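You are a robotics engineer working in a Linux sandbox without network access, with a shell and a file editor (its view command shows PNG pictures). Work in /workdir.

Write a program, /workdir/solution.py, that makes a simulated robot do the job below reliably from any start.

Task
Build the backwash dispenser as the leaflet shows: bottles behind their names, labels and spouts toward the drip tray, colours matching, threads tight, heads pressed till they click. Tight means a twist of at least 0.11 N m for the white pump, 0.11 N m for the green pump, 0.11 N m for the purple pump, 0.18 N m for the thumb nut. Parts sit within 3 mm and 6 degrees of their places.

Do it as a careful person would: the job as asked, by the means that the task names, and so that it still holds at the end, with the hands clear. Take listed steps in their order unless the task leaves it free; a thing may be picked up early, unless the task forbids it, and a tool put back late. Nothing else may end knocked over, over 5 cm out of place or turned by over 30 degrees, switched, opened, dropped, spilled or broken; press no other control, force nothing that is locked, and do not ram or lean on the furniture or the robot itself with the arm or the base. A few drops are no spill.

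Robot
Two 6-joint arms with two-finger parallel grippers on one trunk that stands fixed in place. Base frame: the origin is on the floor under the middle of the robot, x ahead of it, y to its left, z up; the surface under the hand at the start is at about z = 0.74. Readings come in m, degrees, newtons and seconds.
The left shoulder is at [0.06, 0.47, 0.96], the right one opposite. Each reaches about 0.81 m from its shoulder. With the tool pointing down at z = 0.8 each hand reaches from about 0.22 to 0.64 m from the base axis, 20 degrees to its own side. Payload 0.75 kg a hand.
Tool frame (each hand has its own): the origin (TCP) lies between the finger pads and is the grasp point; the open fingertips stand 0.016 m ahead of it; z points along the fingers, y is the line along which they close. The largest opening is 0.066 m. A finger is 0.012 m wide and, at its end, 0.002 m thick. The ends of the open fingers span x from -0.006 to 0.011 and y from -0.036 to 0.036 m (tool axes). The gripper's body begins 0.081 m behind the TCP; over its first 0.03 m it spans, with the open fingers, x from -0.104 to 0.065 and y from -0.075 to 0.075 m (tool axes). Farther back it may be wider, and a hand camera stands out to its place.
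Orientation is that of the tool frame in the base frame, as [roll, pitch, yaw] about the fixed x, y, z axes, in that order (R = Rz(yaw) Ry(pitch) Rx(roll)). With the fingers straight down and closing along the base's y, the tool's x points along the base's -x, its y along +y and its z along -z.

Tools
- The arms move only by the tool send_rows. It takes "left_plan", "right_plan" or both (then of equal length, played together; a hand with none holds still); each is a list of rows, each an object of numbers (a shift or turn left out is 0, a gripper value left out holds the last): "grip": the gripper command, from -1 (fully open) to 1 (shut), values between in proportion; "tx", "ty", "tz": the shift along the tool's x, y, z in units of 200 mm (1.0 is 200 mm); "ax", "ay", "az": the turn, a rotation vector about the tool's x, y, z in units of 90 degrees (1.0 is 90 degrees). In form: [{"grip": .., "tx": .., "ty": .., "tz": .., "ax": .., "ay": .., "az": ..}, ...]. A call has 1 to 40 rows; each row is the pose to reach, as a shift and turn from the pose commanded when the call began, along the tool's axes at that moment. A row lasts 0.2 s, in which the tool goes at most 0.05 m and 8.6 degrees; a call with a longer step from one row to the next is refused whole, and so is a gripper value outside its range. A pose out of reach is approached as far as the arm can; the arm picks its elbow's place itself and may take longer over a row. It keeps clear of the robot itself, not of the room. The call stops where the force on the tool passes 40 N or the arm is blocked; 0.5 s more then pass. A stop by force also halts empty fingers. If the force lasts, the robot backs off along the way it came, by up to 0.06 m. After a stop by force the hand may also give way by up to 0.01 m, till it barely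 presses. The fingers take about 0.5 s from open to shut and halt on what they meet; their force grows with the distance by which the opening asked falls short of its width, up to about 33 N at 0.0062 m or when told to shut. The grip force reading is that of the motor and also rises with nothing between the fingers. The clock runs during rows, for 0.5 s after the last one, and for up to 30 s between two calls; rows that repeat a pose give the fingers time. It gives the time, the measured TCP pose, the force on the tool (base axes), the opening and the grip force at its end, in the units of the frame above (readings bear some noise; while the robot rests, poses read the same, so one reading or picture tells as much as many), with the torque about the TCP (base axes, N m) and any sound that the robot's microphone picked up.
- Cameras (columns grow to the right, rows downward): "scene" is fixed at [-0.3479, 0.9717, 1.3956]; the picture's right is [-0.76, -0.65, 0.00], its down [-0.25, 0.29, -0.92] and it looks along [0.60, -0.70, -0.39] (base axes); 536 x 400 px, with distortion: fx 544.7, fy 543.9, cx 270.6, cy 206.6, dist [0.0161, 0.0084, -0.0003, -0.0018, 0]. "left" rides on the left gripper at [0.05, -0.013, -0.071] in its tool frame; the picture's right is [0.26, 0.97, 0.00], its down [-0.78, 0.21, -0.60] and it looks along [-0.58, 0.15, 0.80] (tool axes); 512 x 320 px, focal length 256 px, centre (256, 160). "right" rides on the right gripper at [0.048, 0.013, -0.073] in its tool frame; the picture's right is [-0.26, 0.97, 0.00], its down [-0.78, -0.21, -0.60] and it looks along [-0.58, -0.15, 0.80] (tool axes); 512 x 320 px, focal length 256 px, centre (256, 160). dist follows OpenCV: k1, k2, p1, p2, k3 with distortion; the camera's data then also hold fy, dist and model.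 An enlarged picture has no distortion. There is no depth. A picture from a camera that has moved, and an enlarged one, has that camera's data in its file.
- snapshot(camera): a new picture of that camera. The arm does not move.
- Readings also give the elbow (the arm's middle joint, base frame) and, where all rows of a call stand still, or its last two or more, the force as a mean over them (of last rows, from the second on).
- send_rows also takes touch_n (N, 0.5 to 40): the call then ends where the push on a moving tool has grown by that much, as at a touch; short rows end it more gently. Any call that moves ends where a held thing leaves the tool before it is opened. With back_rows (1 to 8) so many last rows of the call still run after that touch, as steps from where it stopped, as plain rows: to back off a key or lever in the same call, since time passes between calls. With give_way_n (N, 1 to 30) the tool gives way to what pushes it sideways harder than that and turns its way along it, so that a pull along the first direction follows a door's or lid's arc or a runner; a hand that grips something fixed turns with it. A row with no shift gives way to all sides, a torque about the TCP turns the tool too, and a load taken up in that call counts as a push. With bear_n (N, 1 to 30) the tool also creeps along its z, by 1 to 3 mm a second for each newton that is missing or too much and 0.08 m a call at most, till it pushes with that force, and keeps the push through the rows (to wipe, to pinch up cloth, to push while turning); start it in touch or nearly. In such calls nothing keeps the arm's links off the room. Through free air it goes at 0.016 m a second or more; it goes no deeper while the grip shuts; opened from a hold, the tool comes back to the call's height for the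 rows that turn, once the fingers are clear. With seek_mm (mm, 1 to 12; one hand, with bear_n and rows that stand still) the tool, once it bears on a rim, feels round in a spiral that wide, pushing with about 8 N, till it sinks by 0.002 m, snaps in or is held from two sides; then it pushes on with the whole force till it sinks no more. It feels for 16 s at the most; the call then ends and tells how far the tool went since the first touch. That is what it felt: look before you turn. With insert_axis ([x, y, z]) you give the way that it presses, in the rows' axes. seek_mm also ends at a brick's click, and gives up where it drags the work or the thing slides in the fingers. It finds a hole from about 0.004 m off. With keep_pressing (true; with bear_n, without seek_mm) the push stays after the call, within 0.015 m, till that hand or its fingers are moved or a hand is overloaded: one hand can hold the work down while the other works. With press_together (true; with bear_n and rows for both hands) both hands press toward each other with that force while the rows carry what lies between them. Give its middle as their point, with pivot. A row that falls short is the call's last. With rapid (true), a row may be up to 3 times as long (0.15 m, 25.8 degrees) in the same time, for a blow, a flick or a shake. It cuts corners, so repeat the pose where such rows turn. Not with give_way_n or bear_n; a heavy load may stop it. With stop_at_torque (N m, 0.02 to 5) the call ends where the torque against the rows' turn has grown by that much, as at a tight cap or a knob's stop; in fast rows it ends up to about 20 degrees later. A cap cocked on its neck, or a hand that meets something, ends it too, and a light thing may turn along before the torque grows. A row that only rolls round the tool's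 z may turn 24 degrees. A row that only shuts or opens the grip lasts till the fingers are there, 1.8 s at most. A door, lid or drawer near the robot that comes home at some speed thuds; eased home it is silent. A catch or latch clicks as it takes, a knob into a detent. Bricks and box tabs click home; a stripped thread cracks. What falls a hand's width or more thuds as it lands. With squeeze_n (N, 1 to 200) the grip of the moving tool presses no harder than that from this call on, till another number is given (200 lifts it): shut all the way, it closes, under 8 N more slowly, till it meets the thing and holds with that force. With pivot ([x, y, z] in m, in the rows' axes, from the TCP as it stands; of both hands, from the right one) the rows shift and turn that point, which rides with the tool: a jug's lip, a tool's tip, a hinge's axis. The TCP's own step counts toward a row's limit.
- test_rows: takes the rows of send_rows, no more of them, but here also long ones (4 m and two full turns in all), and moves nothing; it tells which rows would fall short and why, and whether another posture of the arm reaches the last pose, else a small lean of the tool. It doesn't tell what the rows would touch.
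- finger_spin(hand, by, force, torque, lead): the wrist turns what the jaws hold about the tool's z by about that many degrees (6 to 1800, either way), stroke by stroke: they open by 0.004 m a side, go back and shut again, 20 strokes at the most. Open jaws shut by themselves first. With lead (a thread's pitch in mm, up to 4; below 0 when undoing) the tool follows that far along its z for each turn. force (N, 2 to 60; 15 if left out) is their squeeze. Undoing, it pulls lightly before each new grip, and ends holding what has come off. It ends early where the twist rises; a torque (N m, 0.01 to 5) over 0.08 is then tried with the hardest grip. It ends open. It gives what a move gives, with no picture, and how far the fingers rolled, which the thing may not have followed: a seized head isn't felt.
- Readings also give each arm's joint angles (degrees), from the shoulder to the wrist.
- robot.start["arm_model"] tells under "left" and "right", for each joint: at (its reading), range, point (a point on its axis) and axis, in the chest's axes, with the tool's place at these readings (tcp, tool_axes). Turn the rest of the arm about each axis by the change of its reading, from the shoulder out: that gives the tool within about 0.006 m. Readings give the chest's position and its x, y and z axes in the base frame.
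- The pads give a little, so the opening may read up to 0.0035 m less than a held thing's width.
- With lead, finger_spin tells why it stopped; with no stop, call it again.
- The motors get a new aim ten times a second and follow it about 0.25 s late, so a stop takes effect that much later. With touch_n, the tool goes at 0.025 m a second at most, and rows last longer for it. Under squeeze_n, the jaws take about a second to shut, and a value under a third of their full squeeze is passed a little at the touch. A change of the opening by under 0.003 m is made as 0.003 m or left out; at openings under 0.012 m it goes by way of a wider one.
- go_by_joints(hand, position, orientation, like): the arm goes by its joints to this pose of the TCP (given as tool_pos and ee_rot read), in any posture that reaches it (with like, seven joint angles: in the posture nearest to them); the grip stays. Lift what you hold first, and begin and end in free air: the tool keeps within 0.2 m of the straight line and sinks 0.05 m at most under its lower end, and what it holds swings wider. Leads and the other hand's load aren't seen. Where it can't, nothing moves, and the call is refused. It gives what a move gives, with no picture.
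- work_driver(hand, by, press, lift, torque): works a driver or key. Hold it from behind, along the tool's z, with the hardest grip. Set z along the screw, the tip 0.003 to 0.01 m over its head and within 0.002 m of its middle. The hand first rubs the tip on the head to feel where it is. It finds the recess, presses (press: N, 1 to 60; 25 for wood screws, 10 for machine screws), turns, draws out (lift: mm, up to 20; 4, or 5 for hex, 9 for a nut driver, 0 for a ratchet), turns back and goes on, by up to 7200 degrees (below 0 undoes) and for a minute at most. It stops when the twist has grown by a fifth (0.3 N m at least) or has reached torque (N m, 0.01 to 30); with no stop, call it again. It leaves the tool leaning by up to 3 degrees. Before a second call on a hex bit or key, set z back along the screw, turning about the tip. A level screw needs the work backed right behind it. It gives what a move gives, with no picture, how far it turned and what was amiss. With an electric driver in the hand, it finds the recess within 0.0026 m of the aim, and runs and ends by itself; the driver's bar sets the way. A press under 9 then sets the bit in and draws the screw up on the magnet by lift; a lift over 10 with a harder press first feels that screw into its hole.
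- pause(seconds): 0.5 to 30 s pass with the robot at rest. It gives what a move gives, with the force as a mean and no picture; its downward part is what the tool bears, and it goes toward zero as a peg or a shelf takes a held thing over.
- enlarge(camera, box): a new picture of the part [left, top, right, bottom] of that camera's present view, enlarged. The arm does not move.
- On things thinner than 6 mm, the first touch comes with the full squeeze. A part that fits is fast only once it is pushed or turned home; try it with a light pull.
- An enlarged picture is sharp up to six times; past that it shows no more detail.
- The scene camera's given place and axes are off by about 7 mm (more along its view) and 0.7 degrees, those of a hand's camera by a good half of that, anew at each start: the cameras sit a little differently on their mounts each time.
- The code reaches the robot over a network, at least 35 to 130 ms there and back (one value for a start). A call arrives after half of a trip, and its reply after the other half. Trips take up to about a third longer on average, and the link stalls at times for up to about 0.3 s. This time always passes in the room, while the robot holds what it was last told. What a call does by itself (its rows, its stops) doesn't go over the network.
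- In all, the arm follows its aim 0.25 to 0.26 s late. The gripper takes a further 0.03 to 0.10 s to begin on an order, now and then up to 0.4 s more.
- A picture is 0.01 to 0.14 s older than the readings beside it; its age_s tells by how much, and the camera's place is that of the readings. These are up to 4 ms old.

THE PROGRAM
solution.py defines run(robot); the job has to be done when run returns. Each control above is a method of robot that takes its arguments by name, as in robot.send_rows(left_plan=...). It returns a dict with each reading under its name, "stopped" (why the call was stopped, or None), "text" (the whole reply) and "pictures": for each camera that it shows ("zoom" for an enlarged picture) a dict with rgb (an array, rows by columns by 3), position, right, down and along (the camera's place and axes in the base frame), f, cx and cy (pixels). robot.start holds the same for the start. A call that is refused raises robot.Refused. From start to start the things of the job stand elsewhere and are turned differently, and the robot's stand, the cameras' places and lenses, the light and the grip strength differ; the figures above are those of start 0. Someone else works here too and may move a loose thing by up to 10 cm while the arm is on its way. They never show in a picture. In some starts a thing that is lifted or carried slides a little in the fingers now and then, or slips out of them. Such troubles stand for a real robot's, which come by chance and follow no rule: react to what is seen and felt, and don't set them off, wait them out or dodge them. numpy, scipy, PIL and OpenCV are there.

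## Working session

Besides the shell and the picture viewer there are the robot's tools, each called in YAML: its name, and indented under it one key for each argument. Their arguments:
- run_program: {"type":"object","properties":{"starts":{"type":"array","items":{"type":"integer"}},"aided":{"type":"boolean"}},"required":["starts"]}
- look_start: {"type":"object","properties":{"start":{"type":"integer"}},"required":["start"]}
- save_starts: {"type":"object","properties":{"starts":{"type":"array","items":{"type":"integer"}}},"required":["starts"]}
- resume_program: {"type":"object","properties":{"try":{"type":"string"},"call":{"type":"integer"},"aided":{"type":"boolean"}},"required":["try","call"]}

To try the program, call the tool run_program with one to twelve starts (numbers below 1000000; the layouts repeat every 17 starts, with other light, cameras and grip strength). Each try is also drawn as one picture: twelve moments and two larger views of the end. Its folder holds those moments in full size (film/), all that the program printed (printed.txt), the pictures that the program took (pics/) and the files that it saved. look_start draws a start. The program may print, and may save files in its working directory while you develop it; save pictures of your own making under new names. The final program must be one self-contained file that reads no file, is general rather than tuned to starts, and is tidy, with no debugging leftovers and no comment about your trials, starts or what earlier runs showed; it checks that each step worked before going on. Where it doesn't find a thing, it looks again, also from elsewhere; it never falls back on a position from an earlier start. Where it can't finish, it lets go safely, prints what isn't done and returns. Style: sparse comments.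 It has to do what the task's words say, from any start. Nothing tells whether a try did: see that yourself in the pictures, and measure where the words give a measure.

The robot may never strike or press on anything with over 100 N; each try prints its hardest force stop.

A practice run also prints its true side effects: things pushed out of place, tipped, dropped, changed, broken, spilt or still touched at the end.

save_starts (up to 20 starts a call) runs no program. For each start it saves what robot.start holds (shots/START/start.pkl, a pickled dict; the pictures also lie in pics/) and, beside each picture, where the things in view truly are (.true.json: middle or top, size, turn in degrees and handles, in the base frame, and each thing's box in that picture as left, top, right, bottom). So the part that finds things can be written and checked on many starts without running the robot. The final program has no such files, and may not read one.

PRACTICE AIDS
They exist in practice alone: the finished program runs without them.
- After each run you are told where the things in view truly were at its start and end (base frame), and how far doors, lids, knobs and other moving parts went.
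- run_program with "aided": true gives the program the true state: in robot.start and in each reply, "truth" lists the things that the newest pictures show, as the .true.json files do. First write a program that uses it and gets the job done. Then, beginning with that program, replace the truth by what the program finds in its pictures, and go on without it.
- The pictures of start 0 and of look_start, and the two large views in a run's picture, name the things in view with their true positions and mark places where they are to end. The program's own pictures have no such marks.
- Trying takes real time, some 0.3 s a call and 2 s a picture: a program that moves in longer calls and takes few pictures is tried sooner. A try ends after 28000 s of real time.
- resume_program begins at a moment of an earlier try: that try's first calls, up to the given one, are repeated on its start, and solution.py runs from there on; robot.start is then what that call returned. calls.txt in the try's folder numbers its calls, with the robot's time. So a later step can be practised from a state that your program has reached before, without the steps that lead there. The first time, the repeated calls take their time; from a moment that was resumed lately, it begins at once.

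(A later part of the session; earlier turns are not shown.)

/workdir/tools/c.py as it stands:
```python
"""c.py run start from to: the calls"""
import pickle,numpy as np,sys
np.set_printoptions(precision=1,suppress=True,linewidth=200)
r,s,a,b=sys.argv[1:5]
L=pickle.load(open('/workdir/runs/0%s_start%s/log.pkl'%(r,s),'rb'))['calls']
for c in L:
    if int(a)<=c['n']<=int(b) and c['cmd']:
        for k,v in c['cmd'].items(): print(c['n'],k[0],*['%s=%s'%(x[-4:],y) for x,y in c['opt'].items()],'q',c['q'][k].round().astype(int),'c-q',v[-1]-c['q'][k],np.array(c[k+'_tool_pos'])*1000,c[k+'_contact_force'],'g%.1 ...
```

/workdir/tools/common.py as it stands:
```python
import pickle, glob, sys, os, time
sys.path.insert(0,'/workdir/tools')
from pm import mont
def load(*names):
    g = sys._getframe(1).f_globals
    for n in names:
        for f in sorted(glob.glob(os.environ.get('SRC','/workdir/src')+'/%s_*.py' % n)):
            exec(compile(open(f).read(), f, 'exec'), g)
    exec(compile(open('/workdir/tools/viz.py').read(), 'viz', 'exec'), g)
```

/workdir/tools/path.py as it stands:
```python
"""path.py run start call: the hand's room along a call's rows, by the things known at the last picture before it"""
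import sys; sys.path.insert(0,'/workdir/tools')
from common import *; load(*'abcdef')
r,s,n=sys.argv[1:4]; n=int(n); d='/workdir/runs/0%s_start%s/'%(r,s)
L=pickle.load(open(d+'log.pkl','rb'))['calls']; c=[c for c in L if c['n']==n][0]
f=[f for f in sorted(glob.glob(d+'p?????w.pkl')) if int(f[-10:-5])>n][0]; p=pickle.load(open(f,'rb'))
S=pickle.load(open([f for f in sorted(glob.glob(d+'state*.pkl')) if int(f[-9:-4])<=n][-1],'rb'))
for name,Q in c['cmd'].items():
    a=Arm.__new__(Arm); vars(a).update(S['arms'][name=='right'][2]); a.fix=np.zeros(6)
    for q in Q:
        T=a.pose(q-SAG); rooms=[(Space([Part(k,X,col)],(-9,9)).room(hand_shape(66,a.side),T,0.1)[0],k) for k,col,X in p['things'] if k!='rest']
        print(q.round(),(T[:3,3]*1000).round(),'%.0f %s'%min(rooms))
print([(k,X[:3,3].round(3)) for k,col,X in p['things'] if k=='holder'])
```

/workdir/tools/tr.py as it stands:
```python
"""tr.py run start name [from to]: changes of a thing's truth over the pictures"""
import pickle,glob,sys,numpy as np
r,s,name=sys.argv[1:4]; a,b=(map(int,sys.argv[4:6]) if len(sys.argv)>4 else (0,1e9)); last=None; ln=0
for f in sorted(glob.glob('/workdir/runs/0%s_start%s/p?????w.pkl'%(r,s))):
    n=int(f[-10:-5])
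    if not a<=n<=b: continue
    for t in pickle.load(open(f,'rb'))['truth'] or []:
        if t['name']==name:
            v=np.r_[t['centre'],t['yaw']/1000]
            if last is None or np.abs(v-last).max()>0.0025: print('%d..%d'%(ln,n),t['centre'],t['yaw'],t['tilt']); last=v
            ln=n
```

```bash
cd /workdir && cat src/j_clear.py src/l_job.py
```

```text
# ---------------------------------------------------------------- fetching parts

SLOT = dict(white=PITCH, green=0, purple=-PITCH)
RISE = dict(tray=0.035, grid=0.04, bottle=0.06, bar=0.045, nut=0.04, pump=0.125, head=0.035)
COLLAR_Z, HEAD_Z = 122.2, 29.0


def swerve(start, goals):
    """A cost for turning a part more than it has to be."""
    turns = np.array([norm(rvec(inv(start) @ T)) for T in goals])
    return (turns - turns.min()) / 2.5


def footprint(body, T):
    """The room that a body takes up as it is lifted."""
    return [Node(shift(z=z * MM) @ T, None, body.shape) for z in range(6, 45, 6)]


def rides(part, holder):
    """Whether the part's bulk rests on the holder's foot."""
    x, y, z = apply(inv(holder.T) @ part.T, 10 * MM * EZ) / MM
    return part.kind in SMALL and abs(x) < 39 and abs(y) < 99 and z > (21 if part.kind == 'pump' else 16)


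class Fetching(Handling):
    def __init__(self, robot):
        super().__init__(robot)
        self.holder_trail = []

    def place(self, part):
        """Where the part belongs."""
        y = SLOT.get(part.colour, 0)
        if part.kind == 'nut':
            y = POST if part is self.all('nut')[0] else -POST
        x, z = dict(tray=(TRAY_X, PLATE), grid=(TRAY_X, PLATE + 4), bottle=(ROW, PLATE), bar=(ROW, BAR_Z),
                    nut=(ROW, BAR_Z + 8), pump=(ROW, COLLAR_Z), head=(ROW, COLLAR_Z + HEAD_Z))[part.kind]
        return self.stand.T @ shift(x * MM, y * MM, z * MM)

    def goals(self, part):
        step = dict(bottle=360, head=360, nut=10, pump=10).get(part.kind, 180)
        return [self.place(part) @ turn(EZ, yaw) for yaw in range(0, 360, step)]

    def stops(self, part, avoid, sideways=False, slack=0):
        """Free places on the table for the part, askew by about so many degrees, and what speaks against each."""
        space, lyings = Space([b for b in self.things if b is not part] + list(avoid), self.bounds), [np.eye(4)]
        if sideways or part.kind == 'pump':
            axis, tilt = part.T[:3, 2], dict(pump=86, bottle=90).get(part.kind, 102)
            lyings = [align(axis, apply(turn(EZ, way) @ turn(EY, tilt), EZ)) @ frame(part.T) @ shift(z=-10 * MM)
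                      for way in ([heading(axis)] if abs(axis[2]) < 0.7 else range(0, 360, 45))]
        poses, costs = [], []
        for x, y in itertools.product(np.arange(-0.22, 0, 0.035), np.sinh(np.arange(-7, 8) * 0.25) * 0.16):
            for yaw in range(0, 360, 30):
                lying = untwist(self.chance.normal(0, margins(0, slack))) @ lyings[self.chance.integers(len(lyings))]
                T = self.bench @ flat(x, y, 0, yaw) @ grounded(part.shape, lying)
                C = apply(T, part.shape.corners)
                base = C[part.shape.corners[:, 2] >= 0]
                if self.inland(base).min() > 0.015 and C[:, 0].min() > 0.21:
                    room = space.room(part.shape, T, 0.05)[0]
                    if room > 12:
                        poses.append(T)
                        costs.append(((50 - room) / 30) ** 2 + max(0.09 - self.inland(base).min(), 0) / 0.04)
        if not poses:
            raise Trouble(f'there is no room to put the {part} down')
        return poses, np.array(costs)

    def plan(self, part, avoid=None):
        """The next move for a part; with bodies to avoid, it is one to a place on the table."""
        planner, goals, rise = Planner(self.arms, part, self.space(part)), self.goals(part), RISE[part.kind]
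        toppled = part.kind != 'pump' and tilt_of(part.T) > 25
        move = planner.direct(part.T, goals, rise, extra=swerve(part.T, goals)) if avoid is None and not toppled else None
        if not move or move.cost > 5:
            stops, costs = self.stops(part, avoid or ())
            limit = move.cost - 2.5 if move else np.inf
            move = planner.relay(part.T, stops, costs + swerve(part.T, stops), goals, rise, limit) or move
            if toppled and not move and part.kind in ('bottle', *SMALL):
                move = planner.relay(part.T, *self.stops(part, avoid or (), True), stops[::5], 0.04)
        return move

    def access(self, part, without=(), extra=()):
        bodies = [b for b in self.things if b is not part and b not in without] + list(extra)
        return Planner(self.arms, part, Space(bodies, self.bounds)).easiest([part.T])

    def in_the_way(self, part, spare):
        """The loose things that keep the hand from the part, and the room that it needs."""
        near = [b for b in self.loose() if b not in (part, spare) and norm(b.middle - part.middle) < 0.28]
        above = [b for b in near if b.kind == 'pump' and part.kind != 'holder'
                 and max(overlap(b, f) for f in footprint(part, part.T)) > 0]
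        least, hand = self.access(part, near)
        if not hand:
            raise Trouble(f'the {part} is out of reach')
        if self.access(part, above)[0] < least + 4:
            near = above
        for b in sorted(near, key=lambda b: -b.shape.radius):
            bearable = max(least + 2, 7) if b.kind == 'holder' else least + 4
            if b not in above and self.access(part, [c for c in near if c is not b])[0] < bearable:
                near = [c for c in near if c is not b]
        hand = self.access(part, near)[1]
        return near, [Node(shift(z=-z) @ hand.T, None, hand.shape) for z in (0, 0.02)]

    def uncover(self, part, avoid=(), depth=0, spare=None):
        blockers, room = self.in_the_way(part, spare) if depth < 3 else ([], [])
        for b in sorted(blockers, key=lambda b: b.kind == 'holder'):
            if b.kind == 'holder':
                self.shift_holder(b, part, [*avoid, *room], depth)
            else:
                self.set_aside(b, [*avoid, *room], depth + 1)

    def holder_moves(self, holder, part):
        """What the holder can sweep, sliding along its length or swinging by one end, and the things in the way."""
        slides = [[about(r * EX, turn(EZ, side * d / r / DEG)) for d in np.arange(0.02, 0.3, 0.02)]
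                  for side in pm(1) for r in np.sign(-holder.T[0, 0]) * np.array([100, 0.6, 0.3])]
        swings = [[about(y * EY, turn(EZ, side * a)) for a in range(10, 91, 10)] for side in pm(1) for y in pm(0.04)]
        others = [b for b in self.things if b not in (holder, part) and not rides(b, holder)]
        for way, pushes in zip(slides + swings, [False] * 6 + [not rides(part, holder)] * 4):
            swept = []
            for T in way:
                swept = swept + [Node(holder.T @ T, None, holder.shape)]
                hit = [b for b in others if max(overlap(b, s) for s in swept) > -8]
                if (any(b.kind not in SMALL or b.parent for b in hit) or self.inland(swept[-1].p) < 0.065
                        or pushes and overlap(part, swept[-1]) > max(overlap(part, holder), -3) + 1):
                    break
                yield swept, hit

    def shift_holder(self, holder, part, avoid, depth):
        """Moves the holder till the part can be reached."""
        planner, best, home = Planner(self.arms, holder, self.space(*self.loose())), (np.inf,), part.T
        riders = [b for b in self.loose() if rides(b, holder)]
        for swept, hit in list(self.holder_moves(holder, part)):
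            motion = swept[-1].T @ inv(holder.T)
            part.T = motion @ home if part in riders else home
            cost = self.access(part, self.loose(), swept[-2:])[0] + 1.5 * len(hit) + 0.1 * len(swept)
            part.T = home
            if cost < best[0]:
                move = planner.along([holder.T] + [s.T for s in swept])
                cost += 0.3 * (move.cost if move else 12 + planner.easiest([swept[-1].T], 0)[0])
            best = min(best, (cost, swept, hit, motion), key=lambda b: b[0])
        if best[0] == np.inf:
            raise Trouble(f'the holder cannot be got away from the {part}')
        _, swept, hit, motion = best
        for b in hit:
            if self.access(b, [c for c in self.loose() if c is not holder])[0] < 20:
                self.set_aside(b, [*avoid, *swept], depth + 1)
        self.uncover(holder, [*avoid, *swept], depth + 1, part)
        touched = [b for b in self.loose() if b is not holder and max(overlap(b, s) for s in swept) > -10]
        self.holder_trail.append(holder.T)
        self.rough.update(touched)
        self.drag(holder, swept[-1].T)
        for b in riders:
            b.T = motion @ b.T
        for b in touched:
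            self.inspect(b)

    def drag(self, holder, goal):
        for _ in range(6):
            goal = min((goal, goal @ turn(EZ, 180)), key=lambda T: abs(yaw_of(inv(T) @ holder.T)))
            if norm(holder.p - goal[:3, 3]) < 0.018 and abs(yaw_of(inv(goal) @ holder.T)) < 8:
                return
            planner = Planner(self.arms, holder, self.space(holder))
            moves = [(planner.along([glide(holder.T, goal, share * k / 6) for k in range(7)]), share)
                     for share in (1, 0.75, 0.5, 0.3)]
            move = min(moves, key=lambda m: m[0].cost - 25 * m[1] if m[0] else np.inf)[0]
            if not move:
                break
            if self.take(holder, move):
                *via, target = [self.carrying(move.arm, glide(holder.T, move.goal, k / 6)) for k in range(1, 7)]
                self.haul(move.arm, target, via)
                self.withdraw(move.arm, self.release(move.arm))
                holder.T = flat(*holder.p[:2], TABLE, yaw_of(holder.T))
            self.inspect(holder)
        raise Trouble('the holder does not go where it should')

    def fetch(self, part, avoid=None, depth=0):
        """Lifts the part for its next move, which it returns."""
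        for _ in range(5):
            self.regain()
            if part in self.rough or part.fallen:
                self.inspect(part)
            if part.kind == 'bottle' and tilt_of(part.T) < 25 and not self.seek_label(part):
                part.T, part.faces, avoid = part.T @ turn(EZ, 90 * min(part.faces)), {0, 1, 2, 3}, avoid or ()
            self.uncover(part, avoid or (), depth)
            move = self.plan(part, avoid)
            if move and self.take(part, move):
                self.lift(move.arm, max(self.depth_in_seat(part), 0.05))
                return move
            self.rough.add(part)
        raise Trouble(f'the {part} cannot be picked up')

    def depth_in_seat(self, part):
        """How far the part has to rise to be clear of its seat."""
        d = part.p - self.place(part)[:3, 3]
        return max(RISE[part.kind] - d[2], 0) if norm(d[:2]) < 0.03 else 0

    def carry(self, arm, goal, grasp, rise, choice):
        """Takes the held part to some height over the goal, or over another of a choice if it has slid in the fingers."""
        for attempt in range(3):
            if goal is None or (np.abs(twist(grasp @ arm.load)) > margins(6, 6)).any():
                goals, costs = choice()
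                planner, ease = Planner(self.arms, arm.held, self.space(arm.held)), shift(z=5 * MM)
                cost, hand = planner.easiest(ease @ goals, rise - 5 * MM, costs + swerve(arm.held.T, goals))
                if cost > 40:
                    return None
                goal, grasp = inv(ease) @ hand.T @ arm.load, inv(arm.load)
            elif attempt:
                break
            self.go(arm, arm.joints(self.carrying(arm, shift(z=rise) @ goal)), 0.7)
            self.measure(arm)
        return goal

    def lay_down(self, arm, goal=None, grasp=None, avoid=()):
        part = arm.held
        lying = tilt_of(part.T if goal is None else goal) > 45 and part.kind in ('bottle', *SMALL)
        for sideways, slack in (lying, 0), (lying, 0), (not lying and part.kind in SMALL, 0), (lying, 8), (lying, 20):
            goal = self.carry(arm, goal, grasp, 0.04, lambda: self.stops(part, avoid, sideways, slack))
            if goal is not None:
                self.put_down(arm, goal)
                if slack:
                    part.fallen = True
                    self.lose(part)
                    self.regain()
                return
        raise Trouble(f'the {part} cannot be put down')

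    def set_aside(self, part, avoid, depth=0):
        move = self.fetch(part, avoid, depth)
        self.lay_down(move.arm, move.goal, move.grasp, avoid)

    def bring(self, part):
        """Gets the part over its seat; gives the arm that holds it and its goal."""
        for _ in range(6):
            move = self.fetch(part)
            if not move.then:
                move.goal = self.carry(move.arm, move.goal, move.grasp, RISE[part.kind], lambda: (self.goals(part), 0))
                if move.goal is not None:
                    return move.arm, move.goal
            self.lay_down(move.arm, move.goal, move.grasp)
        raise Trouble(f'no grasp takes the {part} to its place')


# ---------------------------------------------------------------- the job

MOST_TOW = 0.04, 12       # how far the stand may be drawn and turned


def dispenser_shape(s):
    s.box(pm(26, ROW), pm(144), (0, 170))


class Job(Fitting):
    def post_grasp(self, arm, step):
        post = apply(self.stand.T, (ROW * MM, arm.side * POST * MM, 0.05))
        here, there, best = self.space(), self.space(*self.assembly()), (np.inf, None)
        for aside, lean in itertools.product(range(-40, 41, 10), range(45, 81, 5)):
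            H = shift(*post) @ pinch((0, 0, 0), pointing(heading(post - arm.shoulder) + aside, lean), 6)
            cost = here.way_out(arm, H, 28)[0] + there.way_out(arm, shift(*step) @ H, 28)[0] + abs(aside) / 100
            best = min(best, (cost, H), key=lambda b: b[0])
        return best[1]

    def best_stand(self, effort):
        """The pose near its first one in which the stand makes for the least effort."""
        home, best = self.stand.T, (effort(), None)
        for share, turned in itertools.product((0.5, 1), (0, -0.5, 0.5, -1, 1)):
            self.stand.T = shift(-share * MOST_TOW[0]) @ self.bench @ turn(EZ, share * turned * MOST_TOW[1])
            hit = [b for b in self.things if b not in self.assembly() and overlap(b, self.stand) > -6]
            cost = 2 + share + abs(turned) + len(hit)
            if cost < best[0] and self.stand.p[0] < home[0, 3] and all(b.kind in SMALL for b in hit):
                best = min(best, (cost + effort(), self.stand.T), key=lambda b: b[0])
        self.stand.T = home
        return best[1]

    def tow(self, effort):
        """Draws the stand a few centimetres nearer, post by post, if that spares much effort."""
        goal = Node(self.best_stand(effort), None, self.stand.shape)
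        if goal.rel is None:
            return
        for part in self.loose():
            if overlap(part, goal) > -6:
                self.set_aside(part, [goal])
        self.draw_stand(goal)

    def draw_stand(self, goal):
        for arm in self.arms * 2:
            post, pivot = [np.array([ROW, side * POST, 0]) * MM for side in (arm.side, -arm.side)]
            step = apply(goal.T, post) - apply(self.stand.T, post)
            H = self.post_grasp(arm, step) if step[0] < -0.012 else None
            if H is not None:
                self.reach_for(arm, None, H, 28)
                arm.settle(H, margins(1.5, 2), tries=3)
                arm.grip(0)
                if arm.gap > 8:
                    start, post, pivot = arm.hand.p, *apply(self.stand.T, [post, pivot])
                    self.haul(arm, shift(*step[:2]) @ arm.hand.T)
                    went = (arm.hand.p - start) * (1, 1, 0)
                    self.stand.T = shift(*went) @ about(post, align(post - pivot, post + went - pivot)) @ self.stand.T
                arm.grip(28, rows=2)
                self.withdraw(arm, None)
                self.watch(arm, apply(self.stand.T, self.stand.shape.corners))

    def clear_stand(self):
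        """Moves what lies on the stand or would be shut in behind the dispenser."""
        dispenser = Node(np.eye(4), self.stand, built(dispenser_shape))
        self.regain()
        for part in self.loose():
            def effort(*extra):
                return self.access(part, self.loose(), extra)[0]
            if part.kind in SMALL and effort() > 12:
                self.tow(effort)
            if part.kind in SMALL and (overlap(part, self.stand) > -3 or effort(dispenser) > effort() + 2):
                self.set_aside(part, [dispenser])

    def stretch(self):
        """How awkward the bar and the pumps will be to fit."""
        move = self.plan(*self.all('bar'))
        far = [min(norm((self.place(pump)[:3, 3] - arm.shoulder)[:2]) for arm in self.arms) for pump in self.all('pump')]
        return (move.cost if move else 50) + max(max(far) - 0.69, 0) / 0.007

    def return_holder(self):
        while self.holder_trail:
            holder, = self.all('holder')
            self.inspect(holder)
            self.drag(holder, self.holder_trail[-1])
            self.holder_trail.pop()

    def free_hand(self, arm):
        """After a trouble: puts back what the hand still holds, and backs off."""
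        part = arm.held
        if part and part.kind != 'holder' and arm.empty:
            self.release(arm).fallen = True
            if self.depth_in_seat(part):
                part.T = shift(z=(self.place(part) - part.T)[2, 3] + 6 * MM * (part.kind in SMALL)) @ part.T
            else:
                self.lose(part)
        elif part and part.kind != 'holder':
            self.attempt(self.lift, arm, self.depth_in_seat(part) + 0.005)
            return self.lay_down(arm, *arm.origin)
        elif part:
            self.rough.add(self.release(arm))
        elif arm.gap < WIDEST - 3:
            arm.grip(arm.gap + LET_GO, rows=2)
        if arm.gap < WIDEST - 3 or self.space().hand_room(arm, arm.hand.T, WIDEST) < 10:
            self.withdraw(arm, part)

    def attempt(self, step, *arguments):
        try:
            step(*arguments)
            return True
        except Exception as trouble:
            print(f'Trouble: {trouble}.')
            return False

    def persist(self, step, *arguments):
        """Does a step, and does it again after a trouble; tells whether it got done."""
        for _ in range(7):
            if self.attempt(step, *arguments):
                return True
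            if not all(any(self.attempt(self.free_hand, arm) for _ in range(3)) for arm in self.arms):
                break
        return False

    def agenda(self):
        """The steps in the leaflet's order."""
        yield 'finding the parts', self.explore
        yield 'clearing the stand', self.clear_stand
        for kind in RISE:
            parts = sorted(self.all(kind), key=lambda part: part.colour != 'green' if kind in SMALL else SLOT.get(part.colour, 0))
            for part in parts:
                yield f'fitting the {part}', self.install, part
                if kind == 'pump':
                    yield f'tightening the {part}', self.screw, part
                if kind == 'head':
                    yield f'pressing the {part} home', self.push_home, part
                    yield f'aiming the {part}', self.aim, part
            if kind == 'bottle':
                yield 'drawing the stand within reach', self.tow, self.stretch
            for part in parts if kind == 'nut' else ():
                yield 'tightening a nut', self.screw, part
        for head in self.all('head'):
            yield f'checking the {head}', self.review, head

    def review(self, head):
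        """Looks once more at a head, which the work on its neighbours may have moved."""
        if not self.examine(head):
            raise Trouble(f'the {head} is off its place')
        self.aim(head)

    def rest(self):
        for arm in self.arms:
            self.go(arm, arm.parking)

    def build(self):
        for name, *step in self.agenda():
            if not self.persist(*step):
                print(f'Not done: {name}, and the steps after it.')
                break
        if not self.persist(self.return_holder):
            print('Not done: putting the holder back.')
        self.persist(self.rest)


def run(robot):
    cv2.setNumThreads(1)
    Job(robot).build()
```

```bash
cd /workdir && cat src/f_plan.py; ls runs/038_start158 | head -30; python tools/tr.py 38 158 'toner refill bottle' 370 424
```

```text
# ---------------------------------------------------------------- planning

PAD = 3.5       # mm from the TCP to the middle of the pads, along the tool's x
LET_GO = 9      # mm by which the fingers open to let go
TRUNK = 0.178, 0.95     # x and z of the robot's own crossbeam
STRIDE = np.array([1.5, 1.5, 2, 4, 4, 6])       # degrees of each joint that move the hand about as far
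MAKESHIFT = 2   # the cost of a grasp that only serves to fetch a pump


def pinch(point, R, depth):
    return shift(*np.array(point) * MM) @ R @ shift(-PAD * MM, 0, -depth * MM)


@functools.lru_cache
def grasps(kind):
    """Hand poses in the part's frame, the widths held, the openings to come with, and the costs."""
    out = []

    def around(z, width, depth, most, cost=0, spare=18):
        for azimuth, tilt in itertools.product(range(0, 360, 10), np.arange(-most, most + 1, 7.5)):
            out.append((pinch((0, 0, z), pointing(azimuth, tilt), depth), width, width + spare, cost))

    def across(z, width, depth, places, skews=(0,), cost=0):
        for y, azimuth, tilt, skew in itertools.product(both(places), (90, -90), range(-55, 56, 5), both(skews)):
            out.append((pinch((0, y, z), turn(EY, skew) @ pointing(azimuth, tilt), depth), width, width + 16,
                        (y / 45) ** 2 + (skew / 7) ** 2 + cost))

    def endwise(y, z, width, depth, cost):
        for place, azimuth, tilt in itertools.product(pm(y), (0, 180), range(-50, 51, 5)):
            out.append((pinch((0, place, z), pointing(azimuth, tilt), depth), width, width + 16, cost))

    def both(values):
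        return sorted({*values, *np.negative(values)})

    if kind == 'pump':
        around(11, 33.4, 8, 142.5, spare=14)
        for z, width in ((-13, 15), (-50, 5.4), (-70, 5.4), (-88, 5.4)):
            around(z, width, 12, 142.5, MAKESHIFT + abs(z) / 40, spare=14)
        for azimuth, side in itertools.product(range(0, 360, 5), (90, -90)):
            out.append((pinch((0, 0, 9.7), pointing(azimuth, 90, side), 24.5), 19.4, 32, MAKESHIFT))
    elif kind == 'holder':
        for y, z, side, tilt, roll in itertools.product(pm(90.6), (40, 50, 60), pm(1), range(40, 81, 5), (0, 180)):
            out.append((pinch((-12 * side, y, z), pointing(0, tilt * side, roll), 5), 7.4, 26, 0))
    elif kind == 'tray':
        across(13, 46, 10, (0, 25, 50, 75))
        across(16, 46, 11, (0, 25), cost=1.5)
        endwise(103.7, 12, 2.5, 11, 4)
    elif kind == 'grid':
        across(23, 14, 8, (35,))
        endwise(35, 23, 24, 8, 1.5)
    elif kind == 'bar':
        across(4, 42, 6, (0, 35, 52), (0, 5, 10))
        across(5.8, 42, 13, (0, 35, 52), cost=1)
    elif kind == 'bottle':
        around(112, 24.6, 4, 75)
        for z, azimuth, tilt in itertools.product((45, 72), range(0, 360, 90), np.arange(-135, 136, 7.5)):
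            out.append((pinch((0, 0, z), pointing(azimuth, tilt), 10), 52, WIDEST, 5))
    elif kind == 'nut':
        around(12, 27, 9, 60)
        around(9, 27, 11, 150, 6)
    else:
        around(13, 25.6, 8, 60)
        out = [(G, width, gap, 5 * G[0, 1] ** 4) for G, width, gap, _ in out]       # fingers clear of the spout
        around(6, 21.8, 11, 150, 6)
    return [np.array(column) for column in zip(*out)]


def tilt_of(T):
    return np.arccos(np.clip(T[..., 2, 2], -1, 1)) / DEG


class Space:
    """The things that a hand has to keep clear of."""

    def __init__(self, bodies, bounds, floor=TABLE):
        self.X = np.vstack([apply(b.T, b.shape.points) for b in bodies]).astype(np.float32)
        self.X = self.X[self.X[:, 2] > TABLE + 3 * MM]
        self.bounds, self.floor, self.known = bounds, floor, {}

    def room(self, shape, T, far=0.03):
        """The shape's distance from things, from walls and from the table, in mm."""
        C = apply(T, shape.corners)
        lo, hi = C.min(0), C.max(0)
        X = self.X[self.X[:, 2] > lo[2] - far]
        X = (X[((X > lo - far) & (X < hi + far)).all(1)] - T[:3, 3]) @ T[:3, :3]
        X = X[((X > shape.lo - far) & (X < shape.hi + far)).all(1)]
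        walls = lo[1] - self.bounds[0], self.bounds[1] - hi[1], max(lo[::2] - TRUNK)
        return np.minimum([shape.distance(X).min() if len(X) else far, min(walls), lo[2] - self.floor], far) / MM

    def hand_room(self, arm, T, gap):
        key = (arm.side, gap, (T[:3] * 2000).round().astype(int).tobytes())
            self.known[key] = min(self.room(hand_shape(gap, arm.side), T) + (0, 0, 3))

    def way_out(self, arm, T, gap, length=0.055):
        """The cost of the best straight way between T and free air, and its far end."""
        best = np.inf, None
        here = self.hand_room(arm, T, gap)
        for up in (0.0, 1.0, 5.0) if here > 1 else ():
            way = [shift(*unit(up * EZ - T[:3, 2]) * length * s) @ T for s in (0.15, 0.35, 0.65, 1)]
            cost = strain(arm.joints(way)).max() / 2 + 0.02 * up
            if cost < best[0]:
                room = min(here, *[self.hand_room(arm, W, gap) - 1.5 * i for i, W in enumerate(way)])
                cost += (max(8 - room, 0) / 3.5) ** 2 + max(3.5 - room, 0) ** 2 if room > 1 else np.inf
                if cost < best[0]:
                    best = cost, way[-1]
                if room >= min(here, 8):
                    break
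        return best

    def travel_room(self, arm, q, gap):
        T = arm.pose(q)
        room = self.room(hand_shape(gap, arm.side), T)
        return np.minimum(room, self.room(arm.held.shape, T @ arm.load)) if arm.held else room

    def roomiest(self, arm, T, gap, enough, shifts):
        """Of some straight moves from T, the first that has enough room, or else the least cramped."""
        def ease(d):
            Q = arm.joints([shift(*s * d) @ T for s in (0, 0.15, 0.35, 0.65, 1)])
            room = [min(*self.travel_room(arm, q, gap)[:2], enough) for q in Q[1:]]
            return Q[:, 2].min() > 24 and np.abs(np.diff(Q, axis=0)).max() < 40, round(min(room) + np.mean(room))
        return max(shifts, key=ease)

    def ways(self, arm, goal):
        """Ever more roundabout ways to the goal."""
        def raised(q, height):
            T = arm.pose(q)
            inward = unit((arm.shoulder - T[:3, 3]) * (1, 1, 0))
            Q = arm.joints([shift(*height * EZ + back * inward) @ T for back in (0, 0.03, 0.06, 0.1, 0.15)])
            cost = strain(Q) + 0.3 * np.arange(5) + np.abs(Q - q).max(1) / 60
            return Q[cost.argmin()] if cost.min() < np.inf else q - (0, 110 * height, 0, 0, 0, 0)
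        yield [goal]
        heights = np.array([arm.pose(q)[2, 3] for q in (arm.q, goal)])
        for height in (0.04, 0.08, 0.13, 0.2):
            yield [raised((arm.q + goal) / 2, height), goal]
            a, b = map(raised, (arm.q, goal), heights.max() + height - 0.04 - heights)
            yield [a, b, goal]
            yield [a, raised((a + b) / 2, 0.06), b, goal]

    def maze(self, arm, goal, clear, slack):
        """Grows trees of free steps from both ends till they meet, and cuts the corners of that way."""
        chance, trees = np.random.default_rng(len(self.X)), ([[arm.q]], [[goal]])
        for k in range(1200):
            ours, theirs = trees[k % 2], trees[1 - k % 2]
            aim = chance.dirichlet(np.ones(3)) @ (arm.q, goal, arm.parking) + chance.normal(0, 8 * STRIDE)
            way = min(ours, key=lambda way: norm((way[-1] - aim) / STRIDE)) if k % 4 < 2 else ours[chance.integers(len(ours))]
            q = way[-1] + unit(unit((aim - way[-1]) / STRIDE) + chance.normal(0, 0.4, 6)) * STRIDE * chance.uniform(1, 8)
            q = arm.bearing(q, arm.load_at(q), slack / 2) if slack < 180 else q
            if possible(q) and clear(way[-1], q):
                ours.append(way + [q])
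                back = min(theirs, key=lambda way: norm((way[-1] - q) / STRIDE))
                if clear(q, back[-1]):
                    way = ours[-1] + back[::-1] if k % 2 == 0 else back + ours[-1][::-1]
                    for i in range(len(way) - 2, 0, -1):
                        if clear(way[i - 1], way[i + 1]):
                            del way[i]
                    return way[1:]

    def low_ways(self, arm, goal):
        """Ways that take a load round things and raise it only near the higher end, the lowest first."""
        A, B = arm.load_at(arm.q), arm.load_at(goal)
        aside, low, corners = unit(np.cross(B - A, EZ)), min(A[2], B[2]), []
        for s, d, z in itertools.product((0.15, 0.4, 0.65, 0.85, 1), np.arange(-4, 5) * 0.045, (0, 0.03)):
            C = np.r_[(A + s * (B - A) + d * aside)[:2], low + z]
            corners.append([C] + [np.r_[C[:2], B[2]]] * int(B[2] > C[2] + 0.02))

        def legs(corners):
            X = np.array([A, *corners, B])
            return norm(np.diff(X, axis=0)), (X[1:, 2] + X[:-1, 2]) / 2 - TABLE
        for X in sorted([[]] + corners, key=lambda X: legs(X)[0] @ legs(X)[1] ** 2 * (1 + 0.05 * len(X))):
            shares = np.cumsum(legs(X)[0]) / (legs(X)[0].sum() + 1e-9)
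            yield [arm.bearing(arm.q + s * (goal - arm.q), C, 180 if tilt_of(arm.held.T) > 25 else 10)
                   for s, C in zip(shares, X)] + [goal]

    def steadied(self, arm, way, slack):
        """The way, changed so that what the hand holds goes low and straight and tilts by at most some degrees."""
        X, out = np.array([arm.load_at(q) for q in [arm.q] + way]), [arm.q]
        X[:, 2] = np.minimum(X[:, 2], max(X[0, 2], X[-1, 2], TABLE + 0.25) + 0.01)
        for a, b, A, B in zip([arm.q] + way, way, X, X[1:]):
            shares = np.linspace(0, 1, 4 + int(np.abs(b - a).max() / 25))[1:]
            out += [arm.bearing(a + s * (b - a), A + s * (B - A), slack) for s in shares]
        return out[1:-1] + way[-1:] if possible(np.array(out[1:-1])) and np.abs(np.diff(out, axis=0)).max() < 70 else None

    def route(self, arm, goal, gap, edge):
        """Joint postures that lead to the goal through free air; loads go low, level and well in from the bench's edge."""
        poses = arm.pose(arm.q), arm.pose(goal)
        ends = [(T[:3, 3], self.travel_room(arm, q, gap) - 2) for T, q in zip(poses, (arm.q, goal))]

        def inland(T):
            return edge(apply(T @ arm.load, arm.held.shape.middle)) if arm.held else 1

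        def clear(a, b):
            n = int(np.abs((b - a) / STRIDE).max() * max(8 / wanted, 1)) + 1
            for s in sorted(range(1, n + 1), key=lambda i: -(i & -i)):
                q = a + (b - a) * s / n
                T = arm.pose(q)
                need = np.min([room + (wanted - room) * min(norm(T[:3, 3] - p) / 0.1, 1) for p, room in ends], axis=0)
                if (inland(T) < margin or (self.travel_room(arm, q, gap) < need).any()
                        or arm.held and tilt_of(T @ arm.load) > slacks[-1] + 15):
                    return False
            return True
        slacks, margin = [180], min(0.13, *map(inland, poses)) - 0.02
        if arm.held and max(tilt_of(T @ arm.load) for T in poses) < 25:
            slacks = [10, 30] + [180] * (arm.held.kind != 'bottle')
        stages = [(self.low_ways, 16, margin), (self.ways, 25, margin), (self.ways, 10, margin), (self.ways, 10, -1)]
        for source, wanted, margin in stages[not arm.held:]:
            for plain in source(arm, goal):
                ways = [self.steadied(arm, plain, slack) for slack in slacks] if arm.held else []
                for way in filter(None, ways + [plain] * (180 in slacks and source == self.ways)):
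                    if all(clear(a, b) for a, b in zip([arm.q] + way, way)):
                        return way
        for wanted in (15, 8, 3):
            if way := self.maze(arm, goal, clear, slacks[-1]):
                return way
        raise Trouble(f'the {arm.name} arm finds no free way')


class Move:
    def __init__(self, cost, arm, grasp, width, gap, goal):
        self.cost, self.arm, self.grasp, self.width, self.gap, self.goal = cost, arm, grasp, width, gap, goal
        self.then = None


@functools.lru_cache
def usable_grasps(kind):
    def clear(G, width, gap, _):
        X = apply(inv(G), SHAPES[kind].points)
        return (hand_shape(int(gap), 1).distance(X).min() > 0.8 * MM
                and finger_shape(round(width + 4)).distance(X).min() > 0.5 * MM)
    ok = np.array([clear(*grasp) for grasp in zip(*grasps(kind))])
    return [column[ok] for column in grasps(kind)]


class Planner:
    """Chooses arms and grasps that take a part to one of its goal poses, by way of the table if need be."""

    def __init__(self, arms, part, space):
        self.arms, self.part, self.space = arms, part, space
        self.G, self.width, self.gap, self.cost = usable_grasps(part.kind)
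        for arm in arms:
            if arm.held is part:
                self.arms, self.G = [arm], inv(arm.load)[None]
                self.width, self.gap, self.cost = np.array([[arm.width], [arm.width + LET_GO], [0]])

    def reach(self, arm, poses, rise):
        """Cost of each grasp at each pose, and up to some height over it, for the arm alone."""
        if len(poses) > 40:
            return np.vstack([self.reach(arm, poses[i:i + 40], rise) for i in range(0, len(poses), 40)])
        H = np.array(poses)[:, None] @ self.G
        lean = 180 - tilt_of(H)
        cost = (lean / 50) ** 2 + (H[..., 2, 1] / 0.35) ** 2
        corners = np.array([(-97, 0, -84), (67, 0, -79), (0, 77, -73), (0, -77, -73)]) * MM
        ok = (lean < 95) & (np.abs(H[..., 2, 1]) < 0.65) & ((H[..., 2, :3] @ corners.T).min(-1) + H[..., 2, 3] > TABLE)
        ok &= H[..., 2, 3] + 0.0156 * H[..., 2, 2] - np.abs(H[..., 2, 1]) * self.gap * MM / 2 > TABLE
        if self.part.kind == 'pump' and tilt_of(poses[0]) < 30:
            ok &= (self.cost < MAKESHIFT) & (lean > 25)
        Q = arm.joints([shift(z=s * rise) @ H[ok] for s in (0, 0.5, 1)])
        cost[~ok] = np.inf
        cost[ok] += strain(Q).max(0) + np.where(np.ptp(Q, axis=0).max(1) < 70, 0, np.inf)
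        return cost

    def crowding(self, arm, pose, i, leaving=False):
        return self.space.way_out(arm, pose @ self.G[i], int(self.width[i] + LET_GO if leaving else self.gap[i]))[0]

    def table(self, starts, goals, rise):
        """Lower bounds on the cost, by arm, start, goal and grasp."""
        return np.array([self.reach(arm, starts, 0.04)[:, None] + self.reach(arm, goals, rise) + self.cost
                         for arm in self.arms])

    def easiest(self, poses, rise=0.04, extra=0.0):
        """The least cost of having the hand on the part in one of these poses, and the hand's body there."""
        bound = np.array([self.reach(arm, poses, rise) for arm in self.arms]) + self.cost + np.reshape(extra, (-1, 1))
        best = np.inf, None
        for k in np.argsort(bound, axis=None)[:1500]:
            a, g, i = np.unravel_index(k, bound.shape)
            if bound[a, g, i] >= best[0] - 0.2:
                break
            hand = Node(poses[g] @ self.G[i], None, hand_shape(int(self.gap[i]), self.arms[a].side))
            best = min(best, (bound[a, g, i] + self.crowding(self.arms[a], poses[g], i), hand), key=lambda b: b[0])
        return best

    def direct(self, start, goals, rise, limit=np.inf, extra=0.0):
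        bound = self.table([start], goals, rise)[:, 0] + np.reshape(extra, (-1, 1))
        best = None
        for k in np.argsort(bound, axis=None)[:3000]:
            a, g, i = np.unravel_index(k, bound.shape)
            cost = bound[a, g, i]
            if cost >= limit:
                break
            if tilt_of(start) < 25:
                cost += ((np.diff(self.arms[a].joints([start, goals[g]] @ self.G[i]), axis=0)[0, 3:] / (120, 120, 240)) ** 2).sum()
            if cost < limit:
                cost += self.crowding(self.arms[a], start, i)
            if cost < limit:
                cost += self.crowding(self.arms[a], goals[g], i, True)
            if cost < limit:
                best, limit = Move(cost, self.arms[a], self.G[i], self.width[i], int(self.gap[i]), goals[g]), cost - 0.2
        return best

    def along(self, way):
        """A grasp that serves all along a way."""
        best = None
        for arm in self.arms:
            bound = self.reach(arm, way, 0).max(0)
            bound[np.abs(np.diff(arm.joints(np.array(way)[:, None] @ self.G), axis=0)).max((0, 2)) > 60] = np.inf
            for i in np.argsort(bound):
                if bound[i] >= (best.cost if best else np.inf):
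                    break
                cost = bound[i] + max(self.crowding(arm, T, i) for T in way)
                if cost < (best.cost if best else np.inf):
                    best = Move(cost, arm, self.G[i], self.width[i], int(self.gap[i]), way[-1])
        return best

    def relay(self, start, stops, extra, goals, rise, limit=np.inf):
        """The first of two moves, to the best of the stops on the table."""
        drops = [shift(z=5 * MM * (self.part.kind == 'bar')) @ T for T in stops]
        at_stop = [np.array([self.reach(arm, poses, 0.04) for arm in self.arms]) for poses in (drops, stops)]
        ends = [np.array([self.reach(arm, poses, height).min(0) + self.cost for arm in self.arms])
                for poses, height in (([start], 0.04), (goals, rise))]
        for (a, arm), i in itertools.product(enumerate(self.arms), range(len(self.G))):
            if ends[0][a, i] < np.inf:
                ends[0][a, i] += self.crowding(arm, start, i)
        first, second = [(at + end[:, None]).min((0, 2)) for at, end in zip(at_stop, ends)]
        bound, best = first + second + extra, None
        for tried, k in enumerate(np.argsort(bound)[:150]):
            if bound[k] >= limit or (best and tried > 25):
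                break
            there = self.direct(start, [drops[k]], 0.04, limit - extra[k] - second[k])
            on = there and self.direct(stops[k], goals, rise, limit - extra[k] - there.cost)
            if on:
                best, best.then, best.goal = there, on, stops[k]
                best.cost += on.cost + extra[k]
                limit = best.cost - 0.2
        return best
calls.txt
film
film.png
log.pkl
out.txt
p00005w.pkl
p00007w.pkl
p00009w.pkl
p00011w.pkl
p00013w.pkl
p00015w.pkl
p00017w.pkl
p00020w.pkl
p00025w.pkl
p00027w.pkl
p00029w.pkl
p00031w.pkl
p00033w.pkl
p00035w.pkl
p00037w.pkl
p00040w.pkl
p00042w.pkl
p00043z.pkl
p00044z.pkl
p00045z.pkl
p00046z.pkl
p00047z.pkl
p00048z.pkl
p00049z.pkl
p00050z.pkl
0..370 [0.504, 0.281, 0.802] -77.0 0
383..387 [0.503, 0.28, 0.834] -82.0 0
387..393 [0.637, -0.022, 0.774] 162.0 107
```

```bash
cd /workdir && python tools/c.py 38 158 378 398; python tools/path.py 38 158 388 | tail -20; ls runs/038_start158/film runs/038_start158/p003[89]* 
```

```text
379 r plan=14 q [ 17 -27 105   1  91  -2] c-q [ 1.5 -0.1 -0.3 -1.5  0.6  2.5] [ 298.4 -393.7 1121.2] [2.3, 1.2, 1.7] g65.9  
380 l plan=29 q [ -1  15 122 -86  42 121] c-q [ 0.2  0.1  0.9 -0.4 -1.1  0.9] [491.1 330.2 898.8] [1.8, 0.1, 0.9] g65.9  
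382 l plan=7 q [ -5  20 119 -89  40 124] c-q [-0.3 -0.  -0.3 -0.1 -0.5 -0.2] [501.7 306.3 875. ] [-3.5, 0.3, 0.2] g41.9  
384 l plan=6 q [ -7  24 117 -93  37 126] c-q [-0.3 -0.1 -0.1 -0.2 -0.4  0.4] [512.7 291.  860.1] [-3.3, 0.6, 1.8] g41.9  
385 l plan=1 ze_n=200 q [ -7  24 117 -93  37 126] c-q [-0.2 -0.1  0.1 -0.1 -0.5  0.2] [513.1 290.5 860.3] [-3.7, 1.6, 1.5] g23.7  
386 l plan=10 q [ -7  16 116 -83  38 112] c-q [-0.2 -1.3 -0.1  0.4 -0.5 -0.3] [511.4 288.4 911.7] [0.2, 0.4, -3.3] g23.4  
388 l plan=15 q [-35  40  68 -52  33  63] c-q [ -2.8   7.8 -14.7   7.5   1.7 -10.5] [551.2  15.6 947. ] [-0.8, -0.5, -0.4] g0.0 13 (left hand): the held thing left the tool; the comma 
389 l plan=2 ze_n=200 q [-35  40  68 -52  33  63] c-q [ 0.  -0.8  0.4 -0.1 -0.2  0.1] [552.3  15.7 947.1] [0.6, 0.5, -0.1] g33.9  
390 l plan=8 q [-33  30  79 -55  34  67] c-q [ 0.3 -1.7  0.8 -0.4 -0.4  0.5] [535.   56.4 977.8] [5.3, -3.8, 0.1] g33.9  
391 l plan=1 ze_n=200 q [-33  30  79 -56  34  68] c-q [ 0.3 -1.4  0.2  1.  -0.2 -0.6] [533.7  56.2 976.5] [5.9, -2.7, -0.3] g65.9  
392 l plan=20 q [-52  30  69  27  58 112] c-q [-0.2 -0.8 -0.3  0.5 -0.1  0.1] [476.4  62.3 975.6] [-0.5, 1.8, -1.2] g65.9  
395 l plan=7 q [-47  49  64  61  24 110] c-q [ 0.1 -0.3  0.6  2.7 -0.6 -2.5] [589.3  17.  880.7] [-5.2, 3.6, 1.0] g65.9  
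398 l plan=6 q [-56  56  65  94  48  88] c-q [-0.2 -0.5  1.  -0.6 -0.4 -0. ] [547.4   2.3 857.9] [0.3, 0.0, 1.2] g65.9  
[ -9.  14. 116. -82.  37. 111.] [501. 273. 917.] 48 bottle
[-11.  12. 117. -81.  36. 108.] [490. 259. 922.] 52 bottle
[-14.  10. 118. -80.  35. 105.] [477. 239. 933.] 62 bottle
[-17.  10. 117. -78.  34. 101.] [472. 218. 939.] 75 bottle
[-20.  13. 112. -76.  33.  98.] [482. 193. 937.] 71 stand
[-23.  17. 107. -74.  32.  94.] [491. 168. 935.] 49 stand
[-25.  20. 102. -71.  32.  90.] [500. 144. 935.] 46 stand
[-27.  23.  97. -69.  31.  86.] [507. 118. 936.] 59 stand
[-29.  26.  91. -65.  31.  81.] [516.  94. 937.] 72 stand
[-32.  30.  85. -62.  31.  76.] [524.  68. 938.] 70 stand
[-33.  34.  78. -58.  32.  71.] [533.  43. 939.] 63 stand
[-35.  38.  71. -54.  32.  65.] [540.  18. 939.] 65 stand
[-36.  42.  63. -50.  33.  60.] [549.  -7. 940.] 71 stand
[-38.  46.  57. -47.  34.  55.] [554. -24. 940.] 78 stand
[-38.  48.  53. -45.  35.  53.] [557. -33. 940.] 71 stand
[('holder', array([ 0.63, -0.3 ,  0.74]))]
runs/038_start158/p00381w.pkl
runs/038_start158/p00383w.pkl
runs/038_start158/p00387w.pkl
runs/038_start158/p00393w.pkl
runs/038_start158/p00394z.pkl
runs/038_start158/p00396w.pkl
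runs/038_start158/p00397z.pkl
runs/038_start158/p00399w.pkl

runs/038_start158/film:
00_0s.png
01_26s.png
02_63s.png
03_90s.png
04_119s.png
05_152s.png
06_190s.png
07_237s.png
08_303s.png
09_356s.png
10_450s.png
11_546s.png
```

View /workdir/runs/038_start158/film.png

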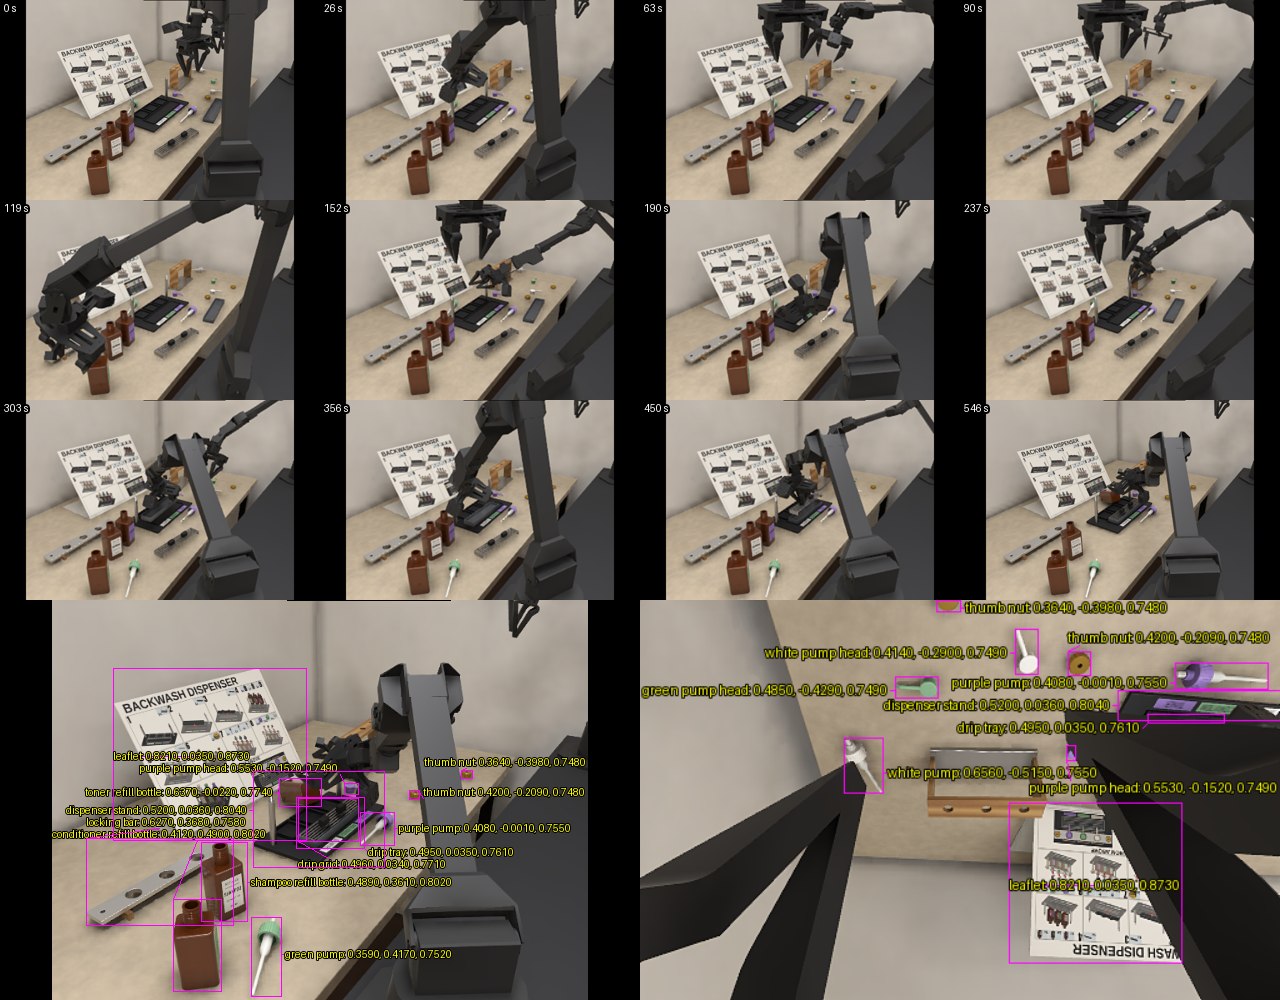

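```bash
cd /workdir && for d in runs/03[0-46-8]_start*; do grep -h -A1 "slipped out" $d/out.txt 2>/dev/null | grep -v '^--' | paste - - | sed "s|^|$(basename $d) |" | sed 's/PRINT Trouble: the //; s/ slipped out.//; s/send < follow < //; s/ < install < attempt//' | cut -c1-150; done; ls -d runs/03[0-46-8]_start* | wc -l; cat tools/replay.py
```

```text
030_start56 [888] green pump	[888] edge < edge < sink < sink < enter < install < persist
030_start57 [343] white bottle	[343] travel < go < hover < install < persist
030_start61 [499] grid	[499] slide < lift < fetch < bring < install < persist
031_start69 [460] bar	[460] slide < lift < fetch < bring < install < persist
031_start72 [164] grid	[164] travel < go < install < persist
032_start101 [147] grid	[147] slide < lift < fetch < bring < install < persist
032_start101 [264] white bottle	[264] travel < go < install < persist
032_start101 [397] green bottle	[397] travel < go < install < persist
032_start87 [355] green bottle	[355] slide < lift < fetch < bring < install < persist
032_start95 [443] nut	[443] travel < go < install < persist
033_start104 [1177] white pump	[1177] slide < lift < fetch < bring < install < persist
034_start119 [153] green pump	[153] slide < lift < fetch < set_aside < clear_stand < attempt
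034_start119 [567] nut	[567] slide < lift < fetch < bring
034_start120 [502] nut	[502] travel < go < carry < bring
034_start131 [281] green bottle	[281] travel < go < carry < bring
036_start142 [493] nut	[493] slide < lift < fetch < bring
036_start143 [565] bar	[565] edge < edge < sink < sink < enter
036_start144 [1141] purple pump	[1141] slide < lift < fetch < bring
037_start145 [219] purple bottle	[219] travel < go < carry < bring
037_start147 [289] purple bottle	[289] slide < lift < fetch < bring
037_start147 [726] nut	[726] slide < lift < fetch < bring
038_start158 [388] purple bottle	[388] travel < go < carry < bring
038_start161 [220] purple bottle	[220] slide < lift < fetch < bring
66
"""exec: replays logged sight() calls"""
import sys,re; sys.path.insert(0,'/workdir/tools')
from common import *; load(*'abcdefghijkl'); exec(open('/workdir/tools/data.py').read())
def sights(dirs):
    for d in dirs:
        kind=None
        for l in open(d+'/out.txt'):
            m=re.match(r'\[(\d+)\] (sight|plan ==== (?:white |green |purple )?(\w+))',l)
            if m and m[3]: kind=m[3]
            elif m: yield d,int(m[1]),kind
W0=Job(FakeRobot(0))
def set_arm(w,p):
    a=w.arms[p['arm']=='right']; a.q=p['q']; a.hand.rel=p['H']; a.camera.rel=p['mount']; a.gap=p['gap']; a.fingers.shape=finger_shape(round(float(a.gap)),0.8); a.trust_sight=lambda:None
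    def picture(box=None):
        pic=Picture(p,a.camera); h=pic.hues.reshape(-1,3); h=h[h[:,2]>np.percentile(h[:,2],60)]; pic.classify(np.median(h[:,:2],axis=0)); return pic
    a.picture=picture; a.held=None; return a
def set_things(w,p):
    w.things=[Part(k,T,c) for k,c,T in p['things']]; w.stand,w.leaflet=w.things[:2]; w.parts=[b for b in w.things[2:] if b.kind!='rest']; w.bench=w.stand.T; w.names.parent=w.stand
    nuts=w.all('nut')
    if len(nuts)==2 and nuts[0].p[1]<nuts[1].p[1]: w.parts.remove(nuts[0]); w.parts.append(nuts[0])
    for b in w.parts:
        if b.kind=='bottle' and b.colour: b.shape=SHAPES['labelled']
        if b.kind in RISE and norm(b.p-w.place(b)[:3,3])<.012: b.attach(w.stand)
def stage_sight(d,n,kind):
    w=W0; z=glob.glob(d+'/p%05dz.pkl'%n); k=n-len(z); own,obs=read(d+'/p%05dw.pkl'%k),read(d+'/p%05dw.pkl'%(k-1))
    arm,other=set_arm(w,own),set_arm(w,obs); set_things(w,own); Z=[read(f) for f in z]
    other.enlarge=lambda *a:[Picture(p,other.camera) for p in Z]
    if own['held']:
        part=w.things[own['held']]; w.hold(arm,part)
    else: part=min(w.all(kind),key=lambda b:norm(b.middle-apply(arm.hand.T,(0,0,.06))))
    if part.kind=='nut' and norm((part.p-w.place(part)[:3,3])[:2])>.1: b=w.all('nut')[0]; w.parts.remove(b); w.parts.append(b)
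    goal=min(w.goals(part),key=lambda T:norm(rvec(inv(T)@part.T)))
    truth=[t for p in [own,obs]+Z for t in p['truth'] or []]
    return w,arm,part,w.seat(part,goal),truth
def error(w,part,truth):
    T=[t for t in truth if kind_of(t['name'])==part.kind and part.colour in (None,colour_of(t['name']))]; S=[t for t in truth if 'stand' in t['name']]
    if not T or not S: return None
    t=min(T,key=lambda t:norm(t['centre']-part.middle)); P=frame(w.stand.T,(*S[0]['centre'][:2],TABLE))@inv(w.stand.T)@part.T
    return np.r_[(apply(P,part.shape.middle)-t['centre'])/MM,tilt_of(P)-t['tilt']]
def world_at(run,start,n):
    """the world as at a wide picture"""
    d='/workdir/runs/%03d_start%d/'%(run,start); w=W0; p=read(d+'p%05dw.pkl'%n)
    S=pickle.load(open([f for f in sorted(glob.glob(d+'state*.pkl')) if int(f[-9:-4])<=max(n,int(min(glob.glob(d+"state*.pkl"))[-9:-4]))][-1],'rb'))
    for a,(_,mount,v) in zip(w.arms,S['arms']): a.errors,a.view,a.camera.rel,a.fix=v['errors'],v['view'],mount,np.zeros(6)
    arm=set_arm(w,p); set_things(w,p); vars(w).update(S['world']); o=w.other(arm); o.q=o.parking; o.hand.rel=o.pose(o.q); o.held=None; w.parked=[o]
    if p['held']: w.hold(arm,w.things[p['held']])
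    return w,arm
```

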